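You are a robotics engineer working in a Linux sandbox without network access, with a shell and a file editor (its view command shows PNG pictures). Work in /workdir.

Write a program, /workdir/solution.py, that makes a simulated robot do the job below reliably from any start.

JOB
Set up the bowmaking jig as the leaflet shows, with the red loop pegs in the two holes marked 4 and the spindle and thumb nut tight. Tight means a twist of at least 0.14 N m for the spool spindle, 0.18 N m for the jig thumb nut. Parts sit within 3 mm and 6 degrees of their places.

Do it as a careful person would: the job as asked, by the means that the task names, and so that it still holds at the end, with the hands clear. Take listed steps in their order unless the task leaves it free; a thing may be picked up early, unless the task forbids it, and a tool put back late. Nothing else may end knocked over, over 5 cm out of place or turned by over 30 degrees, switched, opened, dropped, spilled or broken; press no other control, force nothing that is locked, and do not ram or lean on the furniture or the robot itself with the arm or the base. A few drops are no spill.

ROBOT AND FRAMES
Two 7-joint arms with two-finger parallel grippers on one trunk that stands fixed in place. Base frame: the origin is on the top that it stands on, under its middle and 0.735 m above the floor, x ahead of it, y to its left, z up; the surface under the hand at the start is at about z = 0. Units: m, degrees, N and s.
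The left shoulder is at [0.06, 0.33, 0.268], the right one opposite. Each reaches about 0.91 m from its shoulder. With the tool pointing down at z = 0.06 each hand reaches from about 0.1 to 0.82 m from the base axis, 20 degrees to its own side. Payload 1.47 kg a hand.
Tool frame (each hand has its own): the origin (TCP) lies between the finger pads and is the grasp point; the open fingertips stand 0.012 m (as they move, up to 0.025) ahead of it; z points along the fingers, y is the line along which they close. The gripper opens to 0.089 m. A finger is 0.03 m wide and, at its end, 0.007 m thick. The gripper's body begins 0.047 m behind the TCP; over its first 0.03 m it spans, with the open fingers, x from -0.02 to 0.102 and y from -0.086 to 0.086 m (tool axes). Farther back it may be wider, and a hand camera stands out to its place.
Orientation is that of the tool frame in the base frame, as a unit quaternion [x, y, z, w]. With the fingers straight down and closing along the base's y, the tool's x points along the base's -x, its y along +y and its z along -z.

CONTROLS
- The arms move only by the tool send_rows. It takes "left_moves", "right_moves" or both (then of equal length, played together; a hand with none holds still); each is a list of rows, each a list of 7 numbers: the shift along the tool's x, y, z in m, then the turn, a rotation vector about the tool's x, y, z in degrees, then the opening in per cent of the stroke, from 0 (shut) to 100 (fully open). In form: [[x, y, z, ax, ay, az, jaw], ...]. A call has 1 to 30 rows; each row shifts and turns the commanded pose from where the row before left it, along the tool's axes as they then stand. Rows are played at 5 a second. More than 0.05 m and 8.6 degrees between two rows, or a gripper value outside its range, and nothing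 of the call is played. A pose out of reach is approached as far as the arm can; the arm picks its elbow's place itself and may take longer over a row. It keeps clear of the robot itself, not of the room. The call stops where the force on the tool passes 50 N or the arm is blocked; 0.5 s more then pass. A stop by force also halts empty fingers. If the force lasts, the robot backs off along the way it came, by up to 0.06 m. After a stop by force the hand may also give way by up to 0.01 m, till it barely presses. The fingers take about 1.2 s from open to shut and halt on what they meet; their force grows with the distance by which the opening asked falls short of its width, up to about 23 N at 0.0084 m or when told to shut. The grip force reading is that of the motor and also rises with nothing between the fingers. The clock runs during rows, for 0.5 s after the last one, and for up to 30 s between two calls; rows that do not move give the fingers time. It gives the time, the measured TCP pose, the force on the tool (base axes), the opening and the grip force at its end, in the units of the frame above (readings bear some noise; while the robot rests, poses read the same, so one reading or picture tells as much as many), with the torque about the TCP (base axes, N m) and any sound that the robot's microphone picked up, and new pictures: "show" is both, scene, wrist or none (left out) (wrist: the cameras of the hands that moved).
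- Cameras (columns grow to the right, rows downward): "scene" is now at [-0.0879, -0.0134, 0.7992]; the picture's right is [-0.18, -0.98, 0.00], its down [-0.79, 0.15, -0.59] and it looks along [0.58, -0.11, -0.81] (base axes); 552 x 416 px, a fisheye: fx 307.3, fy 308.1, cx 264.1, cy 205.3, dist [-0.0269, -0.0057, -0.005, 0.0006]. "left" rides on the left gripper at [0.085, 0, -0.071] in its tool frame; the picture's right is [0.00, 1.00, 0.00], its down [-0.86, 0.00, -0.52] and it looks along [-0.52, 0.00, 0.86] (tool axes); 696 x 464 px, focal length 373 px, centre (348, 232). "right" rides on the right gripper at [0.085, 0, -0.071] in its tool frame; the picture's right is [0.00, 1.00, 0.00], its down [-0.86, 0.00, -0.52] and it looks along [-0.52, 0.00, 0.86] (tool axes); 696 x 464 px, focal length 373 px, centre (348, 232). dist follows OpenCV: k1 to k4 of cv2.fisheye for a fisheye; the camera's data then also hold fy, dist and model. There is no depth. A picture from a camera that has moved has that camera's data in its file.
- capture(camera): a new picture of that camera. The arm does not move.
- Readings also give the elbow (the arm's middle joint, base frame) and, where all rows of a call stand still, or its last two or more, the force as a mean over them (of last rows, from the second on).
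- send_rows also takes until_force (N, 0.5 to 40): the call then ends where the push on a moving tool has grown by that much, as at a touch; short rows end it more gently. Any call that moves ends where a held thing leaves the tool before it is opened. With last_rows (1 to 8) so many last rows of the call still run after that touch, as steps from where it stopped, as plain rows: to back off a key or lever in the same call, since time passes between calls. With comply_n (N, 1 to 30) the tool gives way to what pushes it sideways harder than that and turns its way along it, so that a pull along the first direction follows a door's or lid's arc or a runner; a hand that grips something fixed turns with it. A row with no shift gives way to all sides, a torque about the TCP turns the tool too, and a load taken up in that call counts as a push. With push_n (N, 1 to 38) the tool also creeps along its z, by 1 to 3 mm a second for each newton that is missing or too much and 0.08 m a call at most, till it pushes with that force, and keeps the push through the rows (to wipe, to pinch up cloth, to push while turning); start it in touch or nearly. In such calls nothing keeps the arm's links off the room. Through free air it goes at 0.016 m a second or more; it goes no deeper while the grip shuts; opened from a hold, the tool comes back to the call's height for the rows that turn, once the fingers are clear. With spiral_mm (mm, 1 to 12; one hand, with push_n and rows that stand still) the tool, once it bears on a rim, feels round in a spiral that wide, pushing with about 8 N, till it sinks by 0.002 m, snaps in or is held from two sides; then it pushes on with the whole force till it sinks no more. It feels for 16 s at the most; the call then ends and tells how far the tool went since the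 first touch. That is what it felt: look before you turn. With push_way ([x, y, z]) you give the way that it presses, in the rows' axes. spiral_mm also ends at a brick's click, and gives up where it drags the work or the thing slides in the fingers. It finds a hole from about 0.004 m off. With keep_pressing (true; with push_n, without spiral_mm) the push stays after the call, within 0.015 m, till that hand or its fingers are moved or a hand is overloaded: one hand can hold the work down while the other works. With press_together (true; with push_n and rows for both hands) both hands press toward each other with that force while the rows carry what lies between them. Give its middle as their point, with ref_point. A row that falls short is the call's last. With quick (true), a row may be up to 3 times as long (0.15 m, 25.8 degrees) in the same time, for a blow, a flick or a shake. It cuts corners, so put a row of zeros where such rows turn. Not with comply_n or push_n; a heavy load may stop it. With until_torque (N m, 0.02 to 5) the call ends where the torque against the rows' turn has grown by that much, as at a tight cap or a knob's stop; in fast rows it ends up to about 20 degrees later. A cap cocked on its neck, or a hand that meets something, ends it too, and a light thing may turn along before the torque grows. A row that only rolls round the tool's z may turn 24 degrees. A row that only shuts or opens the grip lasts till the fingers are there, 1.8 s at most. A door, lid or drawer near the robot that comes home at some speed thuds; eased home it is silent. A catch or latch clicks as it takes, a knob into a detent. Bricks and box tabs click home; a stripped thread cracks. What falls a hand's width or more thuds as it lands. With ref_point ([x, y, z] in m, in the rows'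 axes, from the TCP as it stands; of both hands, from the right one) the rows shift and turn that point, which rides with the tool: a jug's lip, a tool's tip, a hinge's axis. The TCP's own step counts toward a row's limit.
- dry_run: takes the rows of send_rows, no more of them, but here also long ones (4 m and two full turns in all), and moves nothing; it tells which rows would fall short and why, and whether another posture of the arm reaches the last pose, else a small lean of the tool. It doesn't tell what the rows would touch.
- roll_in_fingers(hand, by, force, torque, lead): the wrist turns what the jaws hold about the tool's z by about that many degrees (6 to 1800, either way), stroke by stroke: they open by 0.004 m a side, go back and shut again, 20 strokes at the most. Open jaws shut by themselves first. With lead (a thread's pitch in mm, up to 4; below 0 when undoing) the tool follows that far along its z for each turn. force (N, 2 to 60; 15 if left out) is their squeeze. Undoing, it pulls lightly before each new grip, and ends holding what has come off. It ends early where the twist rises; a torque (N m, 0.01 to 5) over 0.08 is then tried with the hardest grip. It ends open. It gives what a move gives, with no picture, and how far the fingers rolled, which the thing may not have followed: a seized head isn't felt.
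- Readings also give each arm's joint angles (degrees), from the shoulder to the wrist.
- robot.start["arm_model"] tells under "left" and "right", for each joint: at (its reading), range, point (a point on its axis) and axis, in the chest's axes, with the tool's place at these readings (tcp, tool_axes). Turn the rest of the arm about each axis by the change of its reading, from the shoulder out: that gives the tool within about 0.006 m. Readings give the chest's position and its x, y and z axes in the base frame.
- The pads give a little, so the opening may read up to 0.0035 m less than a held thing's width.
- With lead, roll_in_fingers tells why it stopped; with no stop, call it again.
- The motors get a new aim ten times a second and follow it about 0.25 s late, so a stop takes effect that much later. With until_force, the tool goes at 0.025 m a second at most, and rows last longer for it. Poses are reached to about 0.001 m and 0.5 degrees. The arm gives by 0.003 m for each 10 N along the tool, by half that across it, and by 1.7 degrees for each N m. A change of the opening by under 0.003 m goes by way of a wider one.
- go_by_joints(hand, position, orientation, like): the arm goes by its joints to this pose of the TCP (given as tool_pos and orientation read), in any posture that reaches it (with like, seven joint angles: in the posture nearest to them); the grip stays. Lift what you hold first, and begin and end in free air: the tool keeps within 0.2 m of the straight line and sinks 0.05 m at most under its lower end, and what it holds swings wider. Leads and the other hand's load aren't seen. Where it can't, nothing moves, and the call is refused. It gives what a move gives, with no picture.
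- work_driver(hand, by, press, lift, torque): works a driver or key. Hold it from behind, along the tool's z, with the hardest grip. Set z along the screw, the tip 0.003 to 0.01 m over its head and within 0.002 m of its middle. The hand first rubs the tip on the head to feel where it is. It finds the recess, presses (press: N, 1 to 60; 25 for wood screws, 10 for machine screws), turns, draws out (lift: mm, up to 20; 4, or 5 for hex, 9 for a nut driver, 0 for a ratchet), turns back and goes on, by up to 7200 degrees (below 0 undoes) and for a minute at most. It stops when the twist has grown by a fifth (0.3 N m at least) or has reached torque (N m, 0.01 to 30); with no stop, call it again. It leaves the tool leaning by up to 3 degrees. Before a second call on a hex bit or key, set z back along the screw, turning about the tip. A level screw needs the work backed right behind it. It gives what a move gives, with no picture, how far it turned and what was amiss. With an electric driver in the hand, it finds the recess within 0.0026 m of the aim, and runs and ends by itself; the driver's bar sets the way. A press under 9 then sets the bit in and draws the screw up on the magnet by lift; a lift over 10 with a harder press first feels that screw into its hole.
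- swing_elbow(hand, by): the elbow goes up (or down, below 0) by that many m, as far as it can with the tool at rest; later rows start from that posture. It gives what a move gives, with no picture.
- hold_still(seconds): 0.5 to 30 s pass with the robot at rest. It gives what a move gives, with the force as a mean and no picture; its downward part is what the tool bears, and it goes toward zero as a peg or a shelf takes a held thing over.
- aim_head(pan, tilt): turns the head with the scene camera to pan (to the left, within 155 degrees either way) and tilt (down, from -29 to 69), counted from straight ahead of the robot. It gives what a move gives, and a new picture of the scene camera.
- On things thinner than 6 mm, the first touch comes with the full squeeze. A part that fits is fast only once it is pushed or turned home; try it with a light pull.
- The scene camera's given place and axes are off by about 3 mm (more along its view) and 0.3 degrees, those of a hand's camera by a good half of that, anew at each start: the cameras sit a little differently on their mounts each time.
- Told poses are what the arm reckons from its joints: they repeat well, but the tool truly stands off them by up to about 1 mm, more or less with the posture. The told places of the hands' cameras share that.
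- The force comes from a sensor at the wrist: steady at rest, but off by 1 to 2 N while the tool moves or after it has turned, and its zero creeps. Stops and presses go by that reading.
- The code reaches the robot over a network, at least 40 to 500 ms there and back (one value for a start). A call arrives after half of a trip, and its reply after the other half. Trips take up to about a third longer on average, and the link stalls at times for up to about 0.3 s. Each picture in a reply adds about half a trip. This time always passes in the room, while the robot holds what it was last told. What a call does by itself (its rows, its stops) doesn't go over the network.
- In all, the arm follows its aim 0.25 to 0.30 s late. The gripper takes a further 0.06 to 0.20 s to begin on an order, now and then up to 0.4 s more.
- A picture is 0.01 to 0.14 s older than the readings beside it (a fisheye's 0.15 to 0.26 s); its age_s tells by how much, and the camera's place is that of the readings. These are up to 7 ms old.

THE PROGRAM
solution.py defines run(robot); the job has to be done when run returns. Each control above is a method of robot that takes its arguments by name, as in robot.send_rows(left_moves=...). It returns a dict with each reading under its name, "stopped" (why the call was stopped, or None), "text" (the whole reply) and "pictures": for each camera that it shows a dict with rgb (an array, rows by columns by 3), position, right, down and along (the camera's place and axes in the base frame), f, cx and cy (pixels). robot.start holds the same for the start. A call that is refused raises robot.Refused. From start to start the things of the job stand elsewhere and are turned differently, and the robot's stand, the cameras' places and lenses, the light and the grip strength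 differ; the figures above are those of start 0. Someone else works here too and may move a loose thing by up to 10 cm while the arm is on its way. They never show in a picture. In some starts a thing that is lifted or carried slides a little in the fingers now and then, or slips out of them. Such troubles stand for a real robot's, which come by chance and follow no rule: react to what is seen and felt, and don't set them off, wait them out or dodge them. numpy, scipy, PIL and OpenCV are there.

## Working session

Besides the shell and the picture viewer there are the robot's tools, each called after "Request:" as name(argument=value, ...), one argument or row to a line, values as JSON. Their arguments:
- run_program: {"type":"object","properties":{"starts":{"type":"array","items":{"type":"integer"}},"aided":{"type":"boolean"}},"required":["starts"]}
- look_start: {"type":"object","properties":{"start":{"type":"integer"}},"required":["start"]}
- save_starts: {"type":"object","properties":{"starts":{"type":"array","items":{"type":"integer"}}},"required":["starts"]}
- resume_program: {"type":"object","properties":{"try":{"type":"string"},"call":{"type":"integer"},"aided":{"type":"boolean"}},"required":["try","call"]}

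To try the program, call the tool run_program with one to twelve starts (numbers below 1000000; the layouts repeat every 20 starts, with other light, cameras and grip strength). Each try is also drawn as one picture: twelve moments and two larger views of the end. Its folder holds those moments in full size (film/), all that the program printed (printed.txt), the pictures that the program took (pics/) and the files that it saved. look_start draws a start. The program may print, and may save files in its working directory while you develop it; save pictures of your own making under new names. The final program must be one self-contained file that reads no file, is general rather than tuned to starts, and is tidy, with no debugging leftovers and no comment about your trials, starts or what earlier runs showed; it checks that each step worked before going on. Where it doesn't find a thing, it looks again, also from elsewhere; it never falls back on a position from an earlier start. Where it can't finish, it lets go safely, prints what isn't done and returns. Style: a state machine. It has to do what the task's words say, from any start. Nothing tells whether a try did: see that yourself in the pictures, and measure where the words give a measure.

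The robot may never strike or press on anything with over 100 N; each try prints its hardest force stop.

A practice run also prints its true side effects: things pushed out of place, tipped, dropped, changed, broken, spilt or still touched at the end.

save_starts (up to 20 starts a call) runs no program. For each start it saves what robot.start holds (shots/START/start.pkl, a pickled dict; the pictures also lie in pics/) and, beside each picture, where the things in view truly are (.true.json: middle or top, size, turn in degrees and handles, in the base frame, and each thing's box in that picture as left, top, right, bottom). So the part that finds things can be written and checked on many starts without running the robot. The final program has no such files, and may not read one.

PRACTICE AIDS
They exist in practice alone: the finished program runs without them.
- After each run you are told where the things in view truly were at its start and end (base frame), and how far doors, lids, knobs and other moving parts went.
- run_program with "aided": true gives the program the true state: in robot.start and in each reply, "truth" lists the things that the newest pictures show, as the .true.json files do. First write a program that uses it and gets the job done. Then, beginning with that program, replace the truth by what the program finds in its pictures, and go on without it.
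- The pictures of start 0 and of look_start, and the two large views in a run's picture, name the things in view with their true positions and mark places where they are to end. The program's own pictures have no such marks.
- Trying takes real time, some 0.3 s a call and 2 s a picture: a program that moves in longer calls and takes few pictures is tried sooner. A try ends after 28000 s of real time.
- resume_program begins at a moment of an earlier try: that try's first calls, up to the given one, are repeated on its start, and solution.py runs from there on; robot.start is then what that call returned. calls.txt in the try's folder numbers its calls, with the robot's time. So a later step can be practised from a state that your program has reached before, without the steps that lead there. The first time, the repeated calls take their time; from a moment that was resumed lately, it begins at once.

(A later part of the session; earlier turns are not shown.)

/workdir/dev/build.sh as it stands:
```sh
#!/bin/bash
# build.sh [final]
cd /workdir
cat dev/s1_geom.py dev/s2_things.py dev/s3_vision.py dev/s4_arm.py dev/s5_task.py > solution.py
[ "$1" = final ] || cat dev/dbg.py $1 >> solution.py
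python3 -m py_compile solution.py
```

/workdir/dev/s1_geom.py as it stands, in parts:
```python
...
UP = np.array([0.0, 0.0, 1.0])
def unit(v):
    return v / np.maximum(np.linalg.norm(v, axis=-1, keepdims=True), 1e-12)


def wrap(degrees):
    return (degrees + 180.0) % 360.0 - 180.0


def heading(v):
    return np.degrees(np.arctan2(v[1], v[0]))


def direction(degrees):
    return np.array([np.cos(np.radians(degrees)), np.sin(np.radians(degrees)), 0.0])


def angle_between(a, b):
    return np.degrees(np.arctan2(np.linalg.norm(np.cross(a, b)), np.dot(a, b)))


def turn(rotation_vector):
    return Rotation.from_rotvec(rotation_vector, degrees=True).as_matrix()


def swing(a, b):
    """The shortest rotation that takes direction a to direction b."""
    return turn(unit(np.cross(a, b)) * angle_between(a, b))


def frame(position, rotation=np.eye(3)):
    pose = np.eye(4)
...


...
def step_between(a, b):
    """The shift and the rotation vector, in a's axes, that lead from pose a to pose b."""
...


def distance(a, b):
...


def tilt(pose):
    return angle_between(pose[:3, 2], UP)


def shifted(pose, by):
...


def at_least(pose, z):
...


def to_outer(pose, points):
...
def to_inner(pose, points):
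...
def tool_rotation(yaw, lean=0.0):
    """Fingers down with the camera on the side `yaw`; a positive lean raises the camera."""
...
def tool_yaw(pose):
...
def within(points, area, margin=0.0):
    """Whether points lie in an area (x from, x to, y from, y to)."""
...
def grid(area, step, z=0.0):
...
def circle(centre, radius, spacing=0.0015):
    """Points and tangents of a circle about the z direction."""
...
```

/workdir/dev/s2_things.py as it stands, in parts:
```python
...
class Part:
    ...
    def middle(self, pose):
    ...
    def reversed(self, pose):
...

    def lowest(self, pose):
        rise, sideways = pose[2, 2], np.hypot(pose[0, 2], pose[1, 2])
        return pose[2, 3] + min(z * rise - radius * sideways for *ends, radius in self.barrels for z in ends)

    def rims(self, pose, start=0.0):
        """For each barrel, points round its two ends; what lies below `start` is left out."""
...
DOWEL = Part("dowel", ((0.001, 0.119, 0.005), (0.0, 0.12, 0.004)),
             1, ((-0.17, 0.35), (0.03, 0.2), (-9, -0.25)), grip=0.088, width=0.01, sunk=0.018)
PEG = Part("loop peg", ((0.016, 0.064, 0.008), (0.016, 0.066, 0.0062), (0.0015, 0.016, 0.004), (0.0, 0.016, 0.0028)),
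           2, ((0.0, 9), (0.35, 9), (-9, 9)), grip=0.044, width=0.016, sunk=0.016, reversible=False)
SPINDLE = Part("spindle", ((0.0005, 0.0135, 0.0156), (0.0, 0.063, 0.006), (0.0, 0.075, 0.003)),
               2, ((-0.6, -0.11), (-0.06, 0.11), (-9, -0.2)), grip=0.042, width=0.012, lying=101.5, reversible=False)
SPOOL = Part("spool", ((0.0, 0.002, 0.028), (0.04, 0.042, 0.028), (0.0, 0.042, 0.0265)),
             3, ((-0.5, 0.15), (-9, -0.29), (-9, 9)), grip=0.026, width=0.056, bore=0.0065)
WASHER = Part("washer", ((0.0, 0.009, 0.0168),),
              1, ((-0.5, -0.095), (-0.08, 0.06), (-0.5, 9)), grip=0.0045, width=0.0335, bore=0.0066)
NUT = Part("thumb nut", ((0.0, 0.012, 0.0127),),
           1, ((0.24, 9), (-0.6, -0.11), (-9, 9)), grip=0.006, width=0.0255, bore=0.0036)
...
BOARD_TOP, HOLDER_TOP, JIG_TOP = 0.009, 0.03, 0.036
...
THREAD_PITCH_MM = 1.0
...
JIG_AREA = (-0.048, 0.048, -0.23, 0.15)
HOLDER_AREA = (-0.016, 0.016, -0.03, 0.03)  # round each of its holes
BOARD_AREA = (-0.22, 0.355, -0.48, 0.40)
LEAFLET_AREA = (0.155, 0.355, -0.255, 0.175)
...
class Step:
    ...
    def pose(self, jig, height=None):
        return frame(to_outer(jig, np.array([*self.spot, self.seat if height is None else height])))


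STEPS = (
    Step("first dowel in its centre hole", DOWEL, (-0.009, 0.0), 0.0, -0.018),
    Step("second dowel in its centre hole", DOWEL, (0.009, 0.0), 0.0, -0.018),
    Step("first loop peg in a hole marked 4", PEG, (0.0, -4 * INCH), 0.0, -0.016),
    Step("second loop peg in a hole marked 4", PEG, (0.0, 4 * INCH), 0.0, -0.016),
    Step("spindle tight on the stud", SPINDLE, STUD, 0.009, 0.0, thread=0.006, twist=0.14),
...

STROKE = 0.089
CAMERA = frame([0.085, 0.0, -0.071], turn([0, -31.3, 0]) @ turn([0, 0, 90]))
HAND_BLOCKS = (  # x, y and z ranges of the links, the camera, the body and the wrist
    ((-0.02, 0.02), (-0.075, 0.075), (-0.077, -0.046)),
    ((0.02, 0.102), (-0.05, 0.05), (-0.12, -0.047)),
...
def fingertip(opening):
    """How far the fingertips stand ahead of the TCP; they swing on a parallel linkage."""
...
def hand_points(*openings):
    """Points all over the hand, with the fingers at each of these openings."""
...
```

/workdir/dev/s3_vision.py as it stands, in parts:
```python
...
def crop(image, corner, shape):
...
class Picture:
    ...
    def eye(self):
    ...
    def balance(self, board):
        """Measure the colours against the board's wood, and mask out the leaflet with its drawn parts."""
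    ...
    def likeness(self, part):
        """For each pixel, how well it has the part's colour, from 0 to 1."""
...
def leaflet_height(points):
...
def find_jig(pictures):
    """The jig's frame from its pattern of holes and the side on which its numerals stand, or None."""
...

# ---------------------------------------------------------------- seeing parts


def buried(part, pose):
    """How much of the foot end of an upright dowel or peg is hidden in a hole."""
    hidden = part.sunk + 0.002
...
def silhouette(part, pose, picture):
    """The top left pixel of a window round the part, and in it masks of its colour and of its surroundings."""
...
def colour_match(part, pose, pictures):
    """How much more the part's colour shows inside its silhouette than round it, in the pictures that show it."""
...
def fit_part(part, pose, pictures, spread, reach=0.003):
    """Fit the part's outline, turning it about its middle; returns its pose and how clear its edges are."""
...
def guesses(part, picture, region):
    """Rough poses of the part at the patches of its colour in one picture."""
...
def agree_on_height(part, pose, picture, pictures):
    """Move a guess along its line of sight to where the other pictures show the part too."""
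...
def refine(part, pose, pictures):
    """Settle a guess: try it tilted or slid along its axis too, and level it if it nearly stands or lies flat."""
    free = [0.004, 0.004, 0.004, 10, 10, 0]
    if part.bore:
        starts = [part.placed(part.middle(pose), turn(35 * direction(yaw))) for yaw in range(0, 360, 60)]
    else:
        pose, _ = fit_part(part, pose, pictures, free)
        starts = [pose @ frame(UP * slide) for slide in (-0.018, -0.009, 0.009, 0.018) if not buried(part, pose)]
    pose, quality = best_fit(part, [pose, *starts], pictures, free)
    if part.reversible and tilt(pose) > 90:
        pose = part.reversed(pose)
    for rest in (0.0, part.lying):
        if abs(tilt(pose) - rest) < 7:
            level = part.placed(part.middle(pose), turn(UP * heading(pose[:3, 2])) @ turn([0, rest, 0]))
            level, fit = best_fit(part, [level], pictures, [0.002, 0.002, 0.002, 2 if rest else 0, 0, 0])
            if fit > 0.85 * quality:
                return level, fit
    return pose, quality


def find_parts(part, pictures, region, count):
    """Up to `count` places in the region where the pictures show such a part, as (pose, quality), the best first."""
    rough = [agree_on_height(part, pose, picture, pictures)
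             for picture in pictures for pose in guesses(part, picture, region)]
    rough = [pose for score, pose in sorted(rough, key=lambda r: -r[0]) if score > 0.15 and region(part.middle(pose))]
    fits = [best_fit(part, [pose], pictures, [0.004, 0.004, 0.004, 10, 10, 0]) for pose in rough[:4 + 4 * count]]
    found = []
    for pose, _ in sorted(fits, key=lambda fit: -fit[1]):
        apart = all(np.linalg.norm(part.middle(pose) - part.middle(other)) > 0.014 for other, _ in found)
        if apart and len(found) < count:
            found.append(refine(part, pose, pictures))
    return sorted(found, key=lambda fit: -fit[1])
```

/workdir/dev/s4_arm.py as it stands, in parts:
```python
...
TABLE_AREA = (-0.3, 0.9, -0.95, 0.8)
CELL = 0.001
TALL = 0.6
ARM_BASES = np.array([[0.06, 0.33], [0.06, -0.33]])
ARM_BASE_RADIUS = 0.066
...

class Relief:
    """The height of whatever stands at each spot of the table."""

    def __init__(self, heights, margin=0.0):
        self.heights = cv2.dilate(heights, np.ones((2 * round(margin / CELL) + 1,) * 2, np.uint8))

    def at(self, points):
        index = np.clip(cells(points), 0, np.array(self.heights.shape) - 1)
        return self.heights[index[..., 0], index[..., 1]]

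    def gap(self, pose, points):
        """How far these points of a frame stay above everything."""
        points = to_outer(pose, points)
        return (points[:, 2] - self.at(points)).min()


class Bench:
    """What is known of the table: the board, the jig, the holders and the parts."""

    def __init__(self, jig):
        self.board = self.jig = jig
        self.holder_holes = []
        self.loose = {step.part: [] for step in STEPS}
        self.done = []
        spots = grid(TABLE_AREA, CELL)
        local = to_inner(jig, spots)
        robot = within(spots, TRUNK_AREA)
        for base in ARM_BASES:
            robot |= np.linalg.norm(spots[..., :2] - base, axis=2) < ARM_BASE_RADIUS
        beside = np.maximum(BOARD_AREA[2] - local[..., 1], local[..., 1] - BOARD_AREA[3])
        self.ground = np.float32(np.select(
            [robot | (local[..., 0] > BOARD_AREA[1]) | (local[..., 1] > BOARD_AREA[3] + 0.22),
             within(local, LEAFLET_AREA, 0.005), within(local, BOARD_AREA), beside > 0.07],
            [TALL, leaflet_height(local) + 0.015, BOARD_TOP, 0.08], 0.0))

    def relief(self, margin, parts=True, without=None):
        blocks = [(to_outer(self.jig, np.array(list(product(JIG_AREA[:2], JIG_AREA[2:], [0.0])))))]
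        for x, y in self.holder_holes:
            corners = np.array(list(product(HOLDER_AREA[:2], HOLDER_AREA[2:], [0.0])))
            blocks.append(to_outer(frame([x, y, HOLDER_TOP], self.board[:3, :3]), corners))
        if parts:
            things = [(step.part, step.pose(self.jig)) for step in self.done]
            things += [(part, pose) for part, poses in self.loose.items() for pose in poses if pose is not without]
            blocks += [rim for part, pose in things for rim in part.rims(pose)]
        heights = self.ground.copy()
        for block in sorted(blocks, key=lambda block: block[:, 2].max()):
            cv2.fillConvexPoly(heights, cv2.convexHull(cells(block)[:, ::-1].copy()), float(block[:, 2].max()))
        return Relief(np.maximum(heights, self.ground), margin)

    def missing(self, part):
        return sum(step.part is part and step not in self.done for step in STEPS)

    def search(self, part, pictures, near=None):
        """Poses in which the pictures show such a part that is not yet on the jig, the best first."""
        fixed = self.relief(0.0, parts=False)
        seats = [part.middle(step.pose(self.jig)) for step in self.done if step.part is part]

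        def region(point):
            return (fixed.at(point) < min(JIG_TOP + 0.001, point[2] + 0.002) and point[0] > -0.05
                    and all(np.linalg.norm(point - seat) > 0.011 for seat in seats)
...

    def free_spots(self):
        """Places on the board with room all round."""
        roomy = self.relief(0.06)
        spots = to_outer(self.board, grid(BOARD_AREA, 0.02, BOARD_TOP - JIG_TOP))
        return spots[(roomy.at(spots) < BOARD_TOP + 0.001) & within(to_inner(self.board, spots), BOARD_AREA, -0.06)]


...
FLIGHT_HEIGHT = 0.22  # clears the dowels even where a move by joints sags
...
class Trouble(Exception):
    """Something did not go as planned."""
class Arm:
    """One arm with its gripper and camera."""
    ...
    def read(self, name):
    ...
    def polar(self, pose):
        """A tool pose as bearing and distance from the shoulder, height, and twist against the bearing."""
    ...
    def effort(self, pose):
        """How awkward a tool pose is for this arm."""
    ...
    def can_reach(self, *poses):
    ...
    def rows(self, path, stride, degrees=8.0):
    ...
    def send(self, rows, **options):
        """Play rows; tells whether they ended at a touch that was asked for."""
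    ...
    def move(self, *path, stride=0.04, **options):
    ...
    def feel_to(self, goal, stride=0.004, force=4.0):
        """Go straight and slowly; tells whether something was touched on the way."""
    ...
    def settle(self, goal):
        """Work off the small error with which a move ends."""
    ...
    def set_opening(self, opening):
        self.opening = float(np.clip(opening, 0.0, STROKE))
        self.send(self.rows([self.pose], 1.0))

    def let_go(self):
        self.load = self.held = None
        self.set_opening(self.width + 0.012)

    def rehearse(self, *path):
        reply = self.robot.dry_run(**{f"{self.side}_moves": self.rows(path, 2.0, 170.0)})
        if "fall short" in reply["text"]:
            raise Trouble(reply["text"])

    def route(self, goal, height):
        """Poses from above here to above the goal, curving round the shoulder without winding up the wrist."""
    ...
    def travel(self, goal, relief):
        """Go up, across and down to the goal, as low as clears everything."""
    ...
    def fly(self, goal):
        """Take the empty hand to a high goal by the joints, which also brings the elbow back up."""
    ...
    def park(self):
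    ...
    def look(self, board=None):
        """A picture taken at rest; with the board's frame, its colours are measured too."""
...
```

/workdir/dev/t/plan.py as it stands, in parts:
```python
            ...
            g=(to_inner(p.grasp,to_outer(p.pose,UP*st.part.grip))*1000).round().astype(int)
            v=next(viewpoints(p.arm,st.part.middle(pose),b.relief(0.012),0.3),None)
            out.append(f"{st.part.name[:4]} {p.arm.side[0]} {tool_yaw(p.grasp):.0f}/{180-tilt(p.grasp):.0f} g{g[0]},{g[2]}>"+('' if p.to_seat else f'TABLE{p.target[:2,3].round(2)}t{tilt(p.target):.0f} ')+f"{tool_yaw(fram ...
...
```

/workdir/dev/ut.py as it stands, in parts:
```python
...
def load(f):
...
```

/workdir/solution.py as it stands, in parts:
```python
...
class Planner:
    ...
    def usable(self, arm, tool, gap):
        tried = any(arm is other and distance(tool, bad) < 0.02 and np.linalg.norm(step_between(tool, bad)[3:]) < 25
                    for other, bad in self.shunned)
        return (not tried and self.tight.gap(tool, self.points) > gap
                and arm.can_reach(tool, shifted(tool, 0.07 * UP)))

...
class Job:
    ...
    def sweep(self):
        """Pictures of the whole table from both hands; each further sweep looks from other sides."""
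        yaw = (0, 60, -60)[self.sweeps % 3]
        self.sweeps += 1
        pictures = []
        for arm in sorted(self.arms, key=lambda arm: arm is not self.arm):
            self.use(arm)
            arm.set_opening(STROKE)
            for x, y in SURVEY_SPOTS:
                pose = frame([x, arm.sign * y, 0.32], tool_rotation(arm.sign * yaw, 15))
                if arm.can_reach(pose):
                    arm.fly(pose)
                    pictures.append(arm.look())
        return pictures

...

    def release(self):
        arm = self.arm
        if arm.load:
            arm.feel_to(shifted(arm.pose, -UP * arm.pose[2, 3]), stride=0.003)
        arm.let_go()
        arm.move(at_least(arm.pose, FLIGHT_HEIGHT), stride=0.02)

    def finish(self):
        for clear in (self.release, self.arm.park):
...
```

View /tmp/m.png

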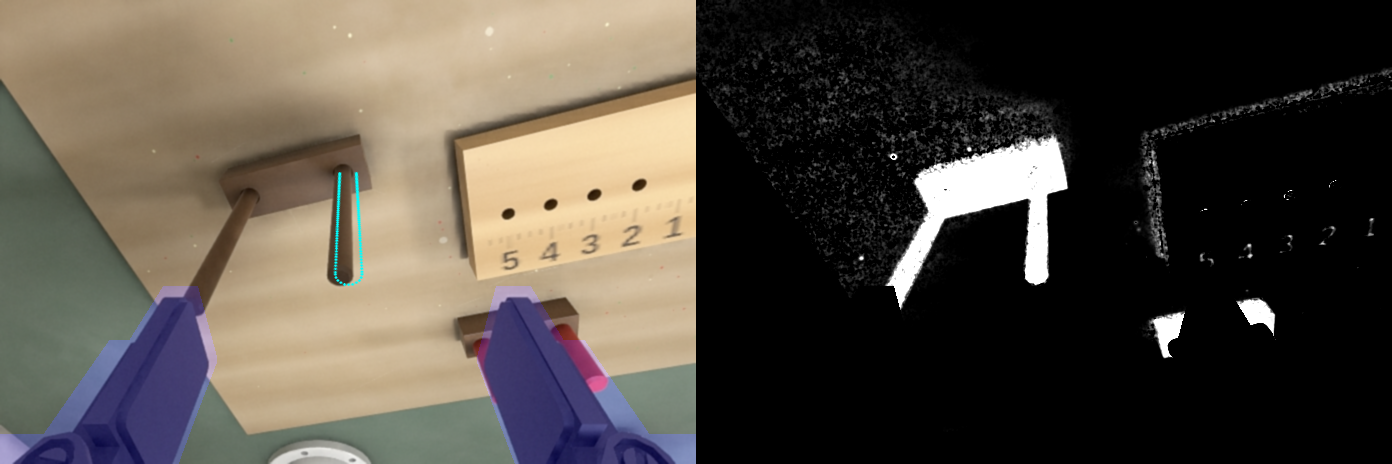

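```bash
cd /workdir && cp -r dev /tmp/dev_v1 && python3 - <<'E'
import re
def sub(f,a,b):
    s=open(f).read(); assert s.count(a)==1,(f,a,s.count(a)); open(f,'w').write(s.replace(a,b))
def between(f,a,b,new):
    s=open(f).read(); i=s.index(a); j=s.index(b,i) if b else len(s); open(f,'w').write(s[:i]+new+s[j:])
f='dev/s2_things.py'
sub(f,'''        return frame(to_outer(jig, np.array([*self.spot, self.seat if height is None else height])))
''','''        return frame(to_outer(jig, np.array([*self.spot, self.seat if height is None else height])))

    def holds(self, jig, pose):
        """Whether a part at this pose is on its seat or, if it is screwed, somewhere on its thread."""
        off = pose[:3, 3] - self.pose(jig, self.seat + self.thread / 2)[:3, 3]
        return np.hypot(*off[:2]) < 0.004 and abs(off[2]) < self.thread / 2 + 0.0025 and tilt(pose) < 8
''')
f='dev/s3_vision.py'
between(f,'def find_parts(',None,'''def explained(part, pose, others, pictures):
    """Whether all that the pictures show at this pose is already accounted for by the other poses."""
    for picture in pictures:
        corner, inside, _ = silhouette(part, pose, picture)
        rest = seen = inside * crop(picture.likeness(part), corner, inside.shape)
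        for other in others:
            start, covered, _ = silhouette(part, other, picture)
            rest = rest * (1 - crop(cv2.dilate(covered, np.ones((5, 5))), corner - start, inside.shape))
        if rest.sum() > 0.5 * max(seen.sum(), 0.5 * inside.sum()):
            return False
    return bool(others)


def find_parts(part, pictures, region, count, hints):
    """Up to `count` places in the region where the pictures show such a part, as (pose, quality), the best first."""
    rough = [agree_on_height(part, pose, picture, pictures)
             for picture in pictures for pose in guesses(part, picture, region)]
    rough += [(colour_match(part, pose, pictures), pose) for pose in hints]
    rough = [pose for score, pose in sorted(rough, key=lambda r: -r[0]) if score > 0.15 and region(part.middle(pose))]
    fits = [best_fit(part, [pose], pictures, FREE_SPREAD) for pose in rough[:4 + 4 * count]]
    found = {}
    for index, (pose, _) in enumerate(sorted(fits, key=lambda fit: -fit[1])):
        others = [other for other, _ in found.values()]
        if len(found) < count and not explained(part, pose, others, pictures):
            found[index] = refine(part, pose, pictures)
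            if explained(part, found[index][0], others, pictures):
                del found[index]
    return sorted(found.values(), key=lambda fit: -fit[1])


''')
sub(f,'''    found = {}
    for index, (pose, _) in enumerate(sorted(fits, key=lambda fit: -fit[1])):
        others = [other for other, _ in found.values()]
        if len(found) < count and not explained(part, pose, others, pictures):
            found[index] = refine(part, pose, pictures)
            if explained(part, found[index][0], others, pictures):
                del found[index]
    return sorted(found.values(), key=lambda fit: -fit[1])
''','''    found = []
    for pose, _ in sorted(fits, key=lambda fit: -fit[1]):
        others = [other for other, _ in found]
        if len(found) < count and not explained(part, pose, others, pictures):
            pose, quality = refine(part, pose, pictures)
            if not explained(part, pose, others, pictures):
                found.append((pose, quality))
    return sorted(found, key=lambda fit: -fit[1])
''')
sub(f,"    free = [0.004, 0.004, 0.004, 10, 10, 0]\n","")
sub(f,"pose, _ = fit_part(part, pose, pictures, free)","pose, _ = fit_part(part, pose, pictures, FREE_SPREAD)")
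sub(f,"[pose, *starts], pictures, free)","[pose, *starts], pictures, FREE_SPREAD)")
sub(f,'''seeing parts

''','''seeing parts

FREE_SPREAD = (0.004, 0.004, 0.004, 10, 10, 0)

''')
f='dev/s4_arm.py'
between(f,'ARM_BASES =','class Relief','''ARM_BASES = np.array([[0.06, 0.33, TALL], [0.06, -0.33, TALL]])
ARM_BASE_RADIUS = 0.066
TRUNK_AREA = (-0.3, 0.1, -0.04, 0.04)


def cells(points):
    return np.int32((points[..., :2] - [TABLE_AREA[0], TABLE_AREA[2]]) / CELL + 0.5)


def slab(pose, area, top):
    """The corners of an area of a frame, at a height in the base frame."""
    return to_outer(pose, np.array(list(product(area[:2], area[2:], [top - pose[2, 3]]))))


def paint(heights, blocks):
    for block in sorted(blocks, key=lambda block: block[:, 2].max()):
        cv2.fillConvexPoly(heights, cv2.convexHull(cells(block)[:, ::-1].copy()), float(block[:, 2].max()))


''')
between(f,'    def __init__(self, jig):','    def free_spots','''    def __init__(self, jig):
        self.board = self.jig = jig
        self.holder_holes = []
        self.loose = {step.part: [] for step in STEPS}
        self.done = []
        _, back, right, left = BOARD_AREA
        self.room = [slab(jig, BOARD_AREA, BOARD_TOP), slab(np.eye(4), TRUNK_AREA, TALL),
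                     slab(jig, (-1, 1, -1, right - 0.07), 0.08), slab(jig, (-1, 1, left + 0.07, 1), 0.08),  # stock
                     slab(jig, (back, 1, -1, 1), TALL), slab(jig, (-1, 1, left + 0.22, 1), TALL)]  # walls
        self.room += [circle(base, ARM_BASE_RADIUS)[0] for base in ARM_BASES]
        for x in np.arange(*LEAFLET_AREA[:2], 0.005):
            self.room.append(slab(jig, (x - 0.005, *LEAFLET_AREA[1:]), leaflet_height(np.array([x])) + 0.015))

    def relief(self, margin, parts=True, without=None):
        blocks = [*self.room, slab(self.jig, JIG_AREA, JIG_TOP)]
        blocks += [slab(frame(hole, self.board[:3, :3]), HOLDER_AREA, HOLDER_TOP) for hole in self.holder_holes]
        if parts:
            things = [(step.part, step.pose(self.jig)) for step in self.done]
            things += [(part, pose) for part, poses in self.loose.items() for pose in poses if pose is not without]
            blocks += [rim for part, pose in things for rim in part.rims(pose)]
        return Relief(blocks, margin)

    def pending(self, part):
        return [step for step in STEPS if step.part is part and step not in self.done]

    def search(self, part, pictures, near=None):
        """Poses in which the pictures show such a part that is not yet done with, the best first."""
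        fixed, pending = self.relief(0.0, parts=False), self.pending(part)
        seats = [part.middle(step.pose(self.jig)) for step in self.done if step.part is part]

        def region(point):
            return (fixed.at(point) < min(JIG_TOP + 0.001, point[2] + 0.002) and point[0] > 0
                    and all(np.linalg.norm(point - seat) > 0.011 for seat in seats)
                    and (near is None or np.linalg.norm((point - near)[:2]) < 0.16))

        hints = self.loose[part] + [step.pose(self.jig, step.seat + step.thread / 2) for step in pending]
        found = find_parts(part, pictures, region, len(pending) + 1, hints)
        return [pose for pose, quality in found
                if quality > 0.25 and region(part.middle(pose)) and part.lowest(pose) > -0.008][:len(pending)]

    def note(self, part, poses):
        """Take these as the places of such parts, the likeliest first."""
        self.loose[part] = [pose for index, pose in enumerate(poses)
                            if all(np.linalg.norm(part.middle(pose) - part.middle(other)) > 0.014
                                   for other in poses[:index])][:len(self.pending(part))]
        for pose in self.loose[part]:
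            new = all(np.linalg.norm((pose[:3, 3] - hole)[:2]) > 0.015 for hole in self.holder_holes)
            if new and buried(part, pose) and not within(to_inner(self.jig, pose[:3, 3]), JIG_AREA):
                self.holder_holes.append(pose[:3, 3])

    def forget(self, part, pose):
        self.loose[part] = [other for other in self.loose[part] if other is not pose]

''')
sub(f,'''def paint(heights, blocks):
    for block in sorted(blocks, key=lambda block: block[:, 2].max()):
        cv2.fillConvexPoly(heights, cv2.convexHull(cells(block)[:, ::-1].copy()), float(block[:, 2].max()))


''','')
sub(f,'''    def __init__(self, heights, margin=0.0):
''','''    def __init__(self, blocks, margin):
        heights = np.zeros(cells(np.array(TABLE_AREA[1::2])), np.float32)
        for block in sorted(blocks, key=lambda block: block[:, 2].max()):
            cv2.fillConvexPoly(heights, cv2.convexHull(cells(block)[:, ::-1].copy()), float(block[:, 2].max()))
''')
sub(f,'''    def rehearse(self, *path):''','''    def roll(self, degrees, torque):
        """Screw on what is between the fingers; returns how far they rolled and why they stopped, if they did."""
        self.reply = self.robot.roll_in_fingers(hand=self.side, by=degrees, lead=THREAD_PITCH_MM, torque=torque)
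        self.opening = self.width
        reason = self.reply["text"].partition("stopped:")[2].partition("\\n")[0]
        return float(self.reply.get("fingers rolled", 0.0)), reason

    def rehearse(self, *path):''')
E
cat > dev/s5_task.py <<'E'
# ---------------------------------------------------------------- planning

FINGER_ROOM = 0.014  # how much wider than a part the fingers open round it
OVERHANGS = (0.013, 0.01, 0.007, 0.004, 0.0025, 0.001)  # how far the fingertips may reach past a part's grip point
STEEPEST_LEAN = 60  # of the tool against a part that it holds upright


@dataclass
class Plan:
    """How a part is to be moved: to its seat, or first to a place from which it can be gripped better."""

    arm: Arm
    pose: np.ndarray  # of the part, where it is
    grasp: np.ndarray  # of the tool
    target: np.ndarray  # of the part, where it goes
    rotation: np.ndarray  # of the tool there
    to_seat: bool


def lean_of(held):
    return np.degrees(np.arctan2(held[0, 2], -held[2, 2]))


def tool_for(held, rotation, target):
    """The tool pose, turned about as `rotation`, that gives a held part the foot and the axis of `target`."""
    rotation = swing(rotation @ held[:3, 2], target[:3, 2]) @ rotation
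    return frame(target[:3, 3] - rotation @ held[:3, 3], rotation)


def blocked(relief, tool, point):
    """Whether something stands between the camera and the point."""
    way = to_outer(tool, CAMERA[:3, 3]) - point
    return relief.gap(frame(point), np.arange(0.02, np.linalg.norm(way), 0.003)[:, None] * unit(way)) < 0


def viewpoints(arm, bench, point, away):
    """Tool poses from which the camera sees the point from this far away, the best first.

    Views across the corners of the jig are best: in them, things that stand in a row do not hide each other.
    """
    tight, roomy, views = bench.relief(0.002), bench.relief(0.012), []
    for yaw, (lean, cost) in product(range(0, 360, 15), ((0, 0), (-15, 3), (15, 8))):
        rotation = tool_rotation(heading(bench.jig[:3, 0]) + yaw, lean)
        camera = frame(np.zeros(3), rotation) @ CAMERA
        pose = frame(point - away * camera[:3, 2] - camera[:3, 3], rotation)
        if roomy.gap(pose, hand_points(STROKE)) > 0.02:
            cost += arm.effort(pose) + 10 * abs(direction(2 * yaw)[0]) + 20 * blocked(tight, pose, point)
            views.append((cost, pose))
    return (pose for _, pose in sorted(views, key=lambda view: view[0]) if arm.can_reach(pose))


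def grasps(part, pose):
    """Ways to take the part between the pads, as (cost, part pose, tool pose)."""
    overhangs = [overhang for overhang in OVERHANGS if overhang < part.grip - 0.0019]
    for end in (pose, part.reversed(pose))[:1 + part.reversible]:
        axis, upright = end[:3, 2], tilt(end) < 4
        for yaw, lean in product(range(0, 360, 15), range(-135, 136, 15) if tilt(end) > 60 else range(-45, 46, 15)):
            rotation = swing(UP, axis) @ tool_rotation(yaw + (0 if upright else heading(axis)), lean)
            if tilt(end) > 120 or rotation[2, 2] > -0.5 or abs(rotation[2, 1]) > 0.2:
                continue
            cost = abs(lean) / 3 + 40 * abs(rotation[2, 1]) + angle_between(rotation[:, 2], -UP) / 10
            for aside, overhang in product((0, 0.006, -0.006, 0.011, -0.011), overhangs):
                tcp = to_outer(end, UP * part.grip) - rotation @ [aside, 0, fingertip(part.width) - overhang]
                yield cost + 800 * abs(aside) + 3 * overhangs[0] / overhang, end, frame(tcp, rotation)


class Planner:
    """Chooses the arm, the grasp and the way of placing for one part."""

    def __init__(self, bench, step, pose, shunned):
        self.step, self.part, self.pose, self.shunned = step, step.part, pose, shunned
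        self.tight, self.roomy = (bench.relief(margin, without=pose) for margin in (0.002, 0.007))
        self.points = hand_points(self.part.width, min(STROKE, self.part.width + FINGER_ROOM))
        self.spots = bench.free_spots()

    def usable(self, arm, tool):
        tried = any(arm is other and distance(tool, bad) < 0.02 and np.linalg.norm(step_between(tool, bad)[3:]) < 25
                    for other, bad in self.shunned)
        return not tried and arm.can_reach(tool, shifted(tool, 0.07 * UP))

    def cheapest(self, arm, held, options):
        """Of (cost, target, tool rotation), the cheapest that the arm can manage, or None."""
        tools = [(cost, target, tool_for(held, rotation, target)) for cost, target, rotation in options]
        tools = [(cost + arm.effort(tool), target, tool) for cost, target, tool in tools]
        for cost, target, tool in sorted(tools, key=lambda option: option[0])[:30]:
            if self.tight.gap(tool, self.points) > 0.0005 and self.usable(arm, tool):
                return cost, target, tool[:3, :3]
        return None

    def at_seat(self, arm, held):
        """The camera should look across the jig, so as to see its holes, and past what already stands there."""
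        seat, entry, options = self.step.pose(arm.jig), self.step.pose(arm.jig, self.step.entry + 0.002), []
        for yaw in range(-180, 180, 15):
            rotation = tool_rotation(heading(arm.jig[:3, 0]) + yaw, lean_of(held))
            hidden = blocked(self.tight, tool_for(held, rotation, entry), entry[:3, 3])
            options.append((8 * abs(direction(yaw)[1]) + 20 * hidden, seat, rotation))
        return self.cheapest(arm, held, options)

    def on_board(self, arm, held):
        """Upright at a free spot if the grasp allows; else on its side, with its top toward the arm."""
        def remoteness(spot):
            return 10 * np.linalg.norm(spot - self.pose[:3, 3]) + 30 * abs(arm.polar(frame(spot))[1] - 0.42)

        lean, options = lean_of(held), []
        for spot, yaw in product(sorted(self.spots, key=remoteness)[:24:4], range(0, 360, 30)):
            if abs(lean) < STEEPEST_LEAN + 1:
                options.append((remoteness(spot), frame(spot), tool_rotation(yaw, lean)))
            else:
                lying = frame(np.zeros(3), turn(UP * yaw) @ turn([0, self.part.lying, 0]))
                target = shifted(lying, spot - self.part.middle(lying) * [1, 1, 0] - UP * self.part.lowest(lying))
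                options.append((remoteness(spot) + 10 * direction(yaw) @ unit(spot - arm.pivots[0]), target,
                                lying[:3, :3] @ tool_rotation(0 if lean < 0 else 180, lean)))
        return self.cheapest(arm, held, options)

    def options(self, arms):
        """The grasps that seem clear, as (cost, arm, part pose, tool pose, whether it can go straight to its seat)."""
        for cost, end, tool in grasps(self.part, self.pose):
            if self.tight.gap(tool, self.points[::9]) > 0.001:
                held = np.linalg.inv(tool) @ end
                square = abs(lean_of(held)) < 1 and tilt(end) < 4 and abs(held[0, 3]) < 0.001
                steep = abs(lean_of(held)) > STEEPEST_LEAN + 1
                to_seat = square or (self.part.sunk > 0 and not steep)
                cost += 6 * (self.roomy.gap(tool, self.points[::9]) < 0.001) + 40 * (not to_seat) + 50 * steep
                yield from ((cost + arm.effort(tool), arm, end, tool, to_seat) for arm in arms)

    def plan(self, arms):
        plans, tried = [], set()
        for cost, arm, end, tool, to_seat in sorted(self.options(arms), key=lambda option: option[0]):
            if len(plans) > 5 or any(cost > total for total, _ in plans):
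                break
            held = np.linalg.inv(tool) @ end
            pick, place = (arm, *tool[:3, :3].round(3).flat), (arm, *held[:3, 2:].round(3).flat)
            if pick in tried or place in tried or self.tight.gap(tool, self.points) < 0.001:
                continue
            usable = self.usable(arm, tool)
            tried.add(place if usable else pick)
            if usable and (placing := (self.at_seat if to_seat else self.on_board)(arm, held)):
                plans.append((cost + placing[0], Plan(arm, end, tool, *placing[1:], to_seat)))
        return min(plans, key=lambda plan: plan[0], default=(0, None))[1]


def next_aim(misses, rotation):
    """Where, against its seen place, a hole most likely is after these misses. Sight is least sure along the view."""
    offsets = grid((-0.004, 0.0041, -0.004, 0.0041), 0.0002)
    along = direction(tool_yaw(frame(UP, rotation)))
    odds = (1 + (offsets @ along / 0.0016) ** 2 + (offsets @ np.cross(UP, along) / 0.001) ** 2) ** -2.5
    for miss in misses:
        odds *= 1 - 0.95 * np.exp(-(np.linalg.norm(offsets - miss, axis=2) / 0.0008) ** 4)
    return offsets.reshape(-1, 3)[ndimage.gaussian_filter(odds, 2).argmax()]


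# ---------------------------------------------------------------- the job

SURVEY_SPOTS = ((0.46, 0.27), (0.28, 0.27), (0.36, 0.08))  # for the left hand; mirrored for the right
PROBE_OFFSET = 0.01  # how far beside its hole a part first touches down
TRIES_PER_MEASUREMENT = 4
MOST_MISSES = 24  # with one grip
MOST_SETBACKS = 8  # in one step


class State(Enum):
    SURVEY = auto()
    CALIBRATE = auto()
    TAKE_STOCK = auto()
    CHOOSE = auto()
    LOCATE = auto()
    PICK = auto()
    SET_DOWN = auto()
    MEASURE = auto()
    INSERT = auto()
    SCREW = auto()
    TIGHTEN = auto()
    CHECK = auto()
    INSPECT = auto()
    RECOVER = auto()
    FINISH = auto()
    END = auto()


class Job:
    """The state machine. Each state has a method of its name, which returns the next state."""

    def __init__(self, robot):
        self.robot = robot
        self.arms = [Arm(robot, "right"), Arm(robot, "left")]
        self.arm = self.arms[0]  # the one at work; the other is parked
        self.bench = self.plan = None
        self.overview = []  # (arm, picture) of the last survey
        self.rough_jig = None  # the jig as the last survey showed it
        self.sighting, self.close_ups = None, []  # the pose of the part at hand, and the pictures that gave it
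        self.misses = []  # where it was tried in vain, against the seen place of its hole
        self.heading_for, self.shunned = None, []  # the tool pose aimed at, and those that gave trouble in this step
        self.setbacks = self.surveys = 0

    @property
    def step(self):
        return next((step for step in STEPS if step not in self.bench.done), None)

    def run(self):
        state = State.SURVEY
        while state is not State.END:
            try:
                state = getattr(self, state.name.lower())()
            except (Trouble, self.robot.Refused) as trouble:
                print(f"{state.name}: {trouble}")
                state = self.setback(State.RECOVER)

    def setback(self, state):
        self.setbacks += 1
        return state if self.setbacks <= MOST_SETBACKS else State.FINISH

    def use(self, arm):
        for other in self.arms:
            if other is not arm:
                other.park()
        self.arm = arm

    # -- looking

    def view(self, point, away, unlike=None):
        """Look at a point with the empty hand; with `unlike`, from a side about square to that picture's."""
        arm = self.arm
        for pose in viewpoints(arm, self.bench, point, away):
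            side = heading(to_outer(pose, CAMERA[:3, 3]) - point)
            if unlike is None and arm.can_reach(at_least(pose, FLIGHT_HEIGHT)):
                arm.fly(at_least(pose, FLIGHT_HEIGHT))
            elif unlike is None or not 55 < abs(wrap(side - heading(unlike.eye - point))) < 125:
                continue
            arm.travel(pose, self.bench.relief(0.012))
            return arm.look(self.bench.board)
        raise Trouble("there is no place to look from")

    def sight(self, pictures):
        """Update the pose of the part at hand from these pictures; tells whether they show it."""
        bench, part = self.bench, self.step.part
        point = part.middle(self.sighting)
        seen = sorted(bench.search(part, pictures, near=point), key=lambda at: np.linalg.norm(part.middle(at) - point))
        if not seen or colour_match(part, seen[0], pictures[-1:]) < 0.2:
            return False
        bench.forget(part, self.sighting)
        bench.note(part, seen[:1] + bench.loose[part] + seen[1:])
        self.sighting, self.close_ups = seen[0], pictures
        return True

    def follow_jig(self, picture):
        """Update the jig's place from the holes in a picture taken over it."""
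        covered = [step.spot for step in (*self.bench.done, self.step) if step]
        jig, clarity = fit_jig([picture], self.arm.jig, covered, [0.002, 0.002, 0, 0, 0, 0.4], 6)
        if clarity < 0.25:
            raise Trouble("the jig's holes are not where they were")
        self.arm.jig = self.bench.jig = jig

    def watch_load(self, along):
        """Measure how the part sits in the fingers; `along` is how unsure its height there is."""
        arm, picture = self.arm, self.arm.look(self.bench.board)
        pose = arm.pose @ arm.held
        starts = [shifted(pose, -UP * slide) for slide in np.arange(0, 4 * along, 0.004)]
        fits = [fit_part(arm.load, start, [picture], [0.0015, 0.0003, along, 0.3, 2, 0], 0.002) for start in starts]
        seen, clarity = max(fits, key=lambda fit: fit[1] - 5 * distance(fit[0], pose))
        if clarity > 0.2:
            arm.held = np.linalg.inv(arm.pose) @ seen
        return picture

    def seated(self, step, picture):
        """Whether the picture shows the step's part on its seat."""
        seat = step.pose(self.arm.jig)
        starts = [shifted(seat, UP * rise) for rise in (0.0, 0.005, 0.01)]
        pose, quality = best_fit(step.part, starts, [picture], [0.0004, 0.0004, 0.003, 0.5, 0.5, 0], 0.002)
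        return quality > 0.2 and distance(pose, seat) < 0.003

    # -- states

    def survey(self):
        """Picture the whole table with both hands, each time from other sides, and find the jig."""
        yaw = (0, 60, -60)[self.surveys % 3]
        self.surveys, self.overview = self.surveys + 1, []
        for arm in sorted(self.arms, key=lambda arm: arm is not self.arm):
            self.use(arm)
            for x, y in SURVEY_SPOTS:
                pose = frame([x, arm.sign * y, 0.32], tool_rotation(arm.sign * yaw, 15))
                if arm.can_reach(pose):
                    arm.fly(pose)
                    arm.set_opening(STROKE)
                    self.overview.append((arm, arm.look()))
        self.rough_jig = find_jig([picture for _, picture in self.overview])
        if self.rough_jig is None and self.bench is None:
            raise Trouble("the jig is not in sight")
        if self.bench and (self.rough_jig is None or all(same_place(arm.jig, self.rough_jig) for arm in self.arms)):
            return State.TAKE_STOCK
        return State.CALIBRATE

    def calibrate(self):
        """See the jig from three sides with each hand, which tells both its place and how the camera sits."""
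        jig, covered = self.rough_jig, [step.spot for step in self.bench.done] if self.bench else []
        for arm in sorted(self.arms, key=lambda arm: arm is not self.arm):
            self.use(arm)
            bearing, pictures = arm.polar(jig)[0], []
            arm.fly(frame([*jig[:2, 3], FLIGHT_HEIGHT], tool_rotation(bearing - 120)))
            for twist, height in ((-120, 0.18), (0, 0.2), (120, 0.18)):
                arm.move(*arm.route(frame([*jig[:2, 3], height], tool_rotation(bearing + twist)), 0.0))
                pictures.append(arm.look())
            fitted, clarity = fit_jig(pictures, jig, covered, [0.004, 0.004, 0.0005, 0.1, 0.1, 1.5], 8,
                                      np.array([0.002, 0.002, 0.003, 0.2, 0.2, 0.2]))
            if clarity < 0.3:
                raise Trouble("the jig is not where it was seen")
            arm.jig, arm.mount = fitted, pictures[0].mount
        self.bench = self.bench or Bench(self.arm.jig)
        self.bench.jig = self.arm.jig
        return State.TAKE_STOCK

    def take_stock(self):
        """Find the loose parts in the survey's pictures."""
        bench, pictures = self.bench, [picture for _, picture in self.overview]
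        for arm, picture in self.overview:
            picture.mount = arm.mount
            picture.balance(bench.board)
        for part in bench.loose:
            if bench.pending(part):
                bench.note(part, bench.search(part, pictures) + bench.loose[part])
        self.overview = []
        return State.CHOOSE

    def choose(self):
        """Take the next step's part: one that is on its spot already, else one that has fallen, else the nearest."""
        bench, step = self.bench, self.step
        if step is None:
            return State.INSPECT
        if not bench.loose[step.part]:
            raise Trouble(f"no {step.part.name} is in sight")
        for pose in sorted(bench.loose[step.part],
                           key=lambda at: (not step.holds(bench.jig, at), tilt(at) < 15, distance(at, bench.jig))):
            if plan := Planner(bench, step, pose, self.shunned).plan(self.arms):
                self.sighting = pose
                self.use(plan.arm)
                return State.LOCATE
        self.shunned = []
        raise Trouble(f"the {step.part.name} cannot be gripped where it is")

    def locate(self):
        """Look at the part closely from two sides; it may have been moved since it was seen."""
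        arm, step, part = self.arm, self.step, self.step.part
        first = self.view(part.middle(self.sighting), 0.3)
        if colour_match(part, self.sighting, [first]) < 0.2:
            self.sight([first])
        if not self.sight([first, self.view(part.middle(self.sighting), 0.23, unlike=first)]):
            self.bench.forget(part, self.sighting)
            raise Trouble(f"the {part.name} is not where it was seen")
        if step.holds(arm.jig, self.sighting) and not step.thread:
            return State.CHECK
        self.plan = Planner(self.bench, step, self.sighting, self.shunned).plan([arm])
        return State.PICK if self.plan else self.setback(State.CHOOSE)

    def pick(self):
        arm, part, plan = self.arm, self.step.part, self.plan
        relief, opening = self.bench.relief(0.012), min(STROKE, part.width + FINGER_ROOM)
        self.heading_for = plan.grasp
        arm.travel(shifted(plan.grasp, UP * max(0.02, 0.014 - relief.gap(plan.grasp, hand_points(opening, STROKE)))),
                   relief)
        arm.rehearse(plan.grasp)
        if not self.sight(self.close_ups + [arm.look(self.bench.board)]) or not same_pose(part, self.sighting, plan.pose):
            self.heading_for = None
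            arm.move(at_least(arm.pose, FLIGHT_HEIGHT))
            return self.setback(State.LOCATE)
        pose = shifted(plan.pose, part.middle(self.sighting) - part.middle(plan.pose))
        grasp = at_least(pose @ np.linalg.inv(plan.pose) @ plan.grasp, plan.grasp[2, 3] - 0.001)
        arm.set_opening(opening)
        if arm.feel_to(shifted(grasp, 0.006 * UP), force=5):
            raise Trouble("the fingers met something on the way down")
        arm.settle(shifted(grasp, 0.006 * UP))
        if arm.feel_to(grasp, stride=0.002):
            arm.move(shifted(arm.pose, 0.001 * UP))
        held = np.linalg.inv(arm.pose) @ pose
        arm.set_opening(0.0)
        if abs(arm.width - part.width) > 0.0035:
            raise Trouble(f"the fingers did not close on the {part.name}")
        self.bench.forget(part, self.sighting)
        self.heading_for, self.misses = None, []
        if self.step.holds(arm.jig, pose):
            return State.SCREW
        rotation = turn([0, 180 - lean_of(held), 0])  # the pads centre the part and turn it into their plane
        arm.load = part
        arm.held = frame(to_outer(held, UP * part.grip) * [1, 0, 1] - part.grip * rotation[:, 2], rotation)
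        if arm.feel_to(shifted(arm.pose, UP * (part.sunk + 0.015)), force=10):
            arm.let_go()
            raise Trouble(f"the {part.name} is stuck")
        return State.MEASURE if plan.to_seat else State.SET_DOWN

    def set_down(self):
        arm, part, plan = self.arm, self.step.part, self.plan
        self.heading_for = tool_for(arm.held, plan.rotation, plan.target)
        arm.travel(shifted(self.heading_for, 0.02 * UP), self.bench.relief(0.012))
        self.watch_load(0.003)
        tool = tool_for(arm.held, plan.rotation, plan.target)
        if not (arm.feel_to(shifted(tool, 0.005 * UP)) or arm.feel_to(shifted(tool, -0.008 * UP), stride=0.0015)):
            raise Trouble("the board was not felt")
        arm.let_go()
        arm.move(shifted(arm.pose, 0.06 * UP), stride=0.015)
        self.bench.note(part, [plan.target] + self.bench.loose[part])
        self.heading_for = None
        return self.setback(State.CHOOSE)

    def aim(self, height, offset=0.0):
        """The tool pose that has the held part's foot at this height over its hole, or beside it."""
        return tool_for(self.arm.held, self.plan.rotation, shifted(self.step.pose(self.arm.jig, height), offset))

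    def foot(self):
        """The held part's foot against its spot on the jig's top."""
        return (self.arm.pose @ self.arm.held - self.step.pose(self.arm.jig, 0.0))[:3, 3]

    def measure(self):
        """Touch down beside the hole to learn the part's height in the fingers; then see part and jig together."""
        arm, entry, aside = self.arm, self.step.entry, PROBE_OFFSET * self.plan.rotation[:, 1]
        self.heading_for = self.aim(self.step.seat)
        arm.travel(self.aim(entry + 0.025, aside), self.bench.relief(0.012))
        self.follow_jig(self.watch_load(0.003))
        arm.rehearse(self.aim(self.step.seat))
        if not (arm.feel_to(self.aim(entry + 0.005, aside), stride=0.002, force=3)
                or arm.feel_to(self.aim(entry - 0.008, aside), stride=0.001, force=3)):
            raise Trouble("the part touched nothing beside its hole")
        arm.held = np.linalg.inv(arm.pose) @ shifted(arm.pose @ arm.held, UP * (entry - self.foot()[2]))
        arm.move(shifted(arm.pose, 0.003 * UP))
        self.follow_jig(self.watch_load(0.0002))
        return State.INSERT

    def insert(self):
        """Lower the part lightly where its hole most likely is, till it sinks to its seat or onto its thread."""
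        arm, step = self.arm, self.step
        rest, height = step.seat + step.thread, step.entry
        for _ in range(TRIES_PER_MEASUREMENT):
            offset = next_aim(self.misses, self.plan.rotation)
            arm.move(self.aim(height + 0.003, offset), stride=0.005)
            arm.settle(self.aim(height + 0.002, offset))
            sunk = 1.0
            while sunk > 0.004 and height > rest + 0.0015:  # go on from a mere rub against the hole's wall
                arm.feel_to(self.aim(rest - 0.003, offset), stride=0.0012, force=3.5)
                sunk, height = height - self.foot()[2], self.foot()[2]
            if height <= rest + 0.0015:
                self.heading_for = None
                if step.thread:
                    return State.SCREW
                arm.let_go()
                return State.CHECK
            self.misses.append(self.foot() * [1, 1, 0])
            height = min(step.entry, height + 0.001) if step.part.bore else step.entry
            arm.move(shifted(arm.pose, UP * (height + 0.003 - self.foot()[2])), stride=0.005)
        if len(self.misses) >= MOST_MISSES:
            raise Trouble("the part does not go in")
        return State.MEASURE

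    def screw(self):
        """Run the part down its thread till it resists."""
        self.arm.load = self.arm.held = None
        left = 360 * (1000 * self.step.thread / THREAD_PITCH_MM + 3)
        while left > 0:
            rolled, reason = self.arm.roll(1080, torque=0.1)
            if reason:
                return State.TIGHTEN
            left -= max(rolled, 180)
        raise Trouble("the thread does not take")

    def tighten(self):
        """Grip the part by its widest rim and turn it till it stands a twist well over the one asked for."""
        arm, step, part = self.arm, self.step, self.step.part
        if 2 * part.radius > part.width + 0.005:
            arm.set_opening(2 * part.radius + 0.01)
            height = max(0.003 + fingertip(2 * part.radius), part.length - PALM + 0.002)
            if arm.feel_to(frame(step.pose(arm.jig, step.seat + height)[:3, 3], arm.pose[:3, :3]), stride=0.003):
                arm.move(shifted(arm.pose, 0.001 * UP))
        for margin in (0.07, 0.07, 0.06, 0.05, 0.04, 0.03, 0.03):
            rolled, reason = arm.roll(120, torque=step.twist + margin)
            if "torque asked for" in reason and rolled < 30:
                print(f"The {part.name} stands a twist of {step.twist + margin:.2f} N m.")
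                return State.CHECK
        raise Trouble(f"the {part.name} does not get tight")

    def check(self):
        """Draw the hand up and see that the part sits on its seat."""
        arm, bench, step = self.arm, self.bench, self.step
        seat = step.pose(arm.jig)
        bench.note(step.part, [seat] + bench.loose[step.part])
        arm.move(at_least(arm.pose, seat[2, 3] + step.part.length + 0.05), stride=0.015)
        arm.set_opening(STROKE)
        picture = self.view(step.part.middle(seat), 0.25)
        self.follow_jig(picture)
        if not self.seated(step, picture):
            raise Trouble(f"the {step.part.name} is not on its seat")
        bench.forget(step.part, seat)
        bench.done.append(step)
        self.shunned, self.setbacks = [], 0
        print(f"Done: {step.name}.")
        return State.CHOOSE

    def inspect(self):
        """See that the dowels and the pegs still stand in their holes."""
        picture = self.view(self.bench.jig[:3, 3] + 0.02 * UP, 0.3)
        self.follow_jig(picture)
        for step in STEPS:
            if step.part.sunk and not self.seated(step, picture):
                self.bench.done.remove(step)
                raise Trouble(f"a {step.part.name} is no longer on its seat")
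        return State.FINISH

    def recover(self):
        """Put down what the hand holds, or else draw it up and look over the table afresh."""
        arm = self.arm
        if self.heading_for is not None:
            self.shunned.append((arm, self.heading_for))
            self.heading_for = None
        if arm.load:
            pose = arm.pose @ arm.held
            if placing := Planner(self.bench, self.step, pose, self.shunned).on_board(arm, arm.held):
                self.plan = Plan(arm, pose, arm.pose, *placing[1:], to_seat=False)
                return State.SET_DOWN
        arm.release()
        return State.SURVEY

    def finish(self):
        for clear in (self.arm.release, self.arm.park):
            try:
                clear()
            except (Trouble, self.robot.Refused) as trouble:
                print(f"FINISH: {trouble}")
        undone = [step.name for step in STEPS if not self.bench or step not in self.bench.done]
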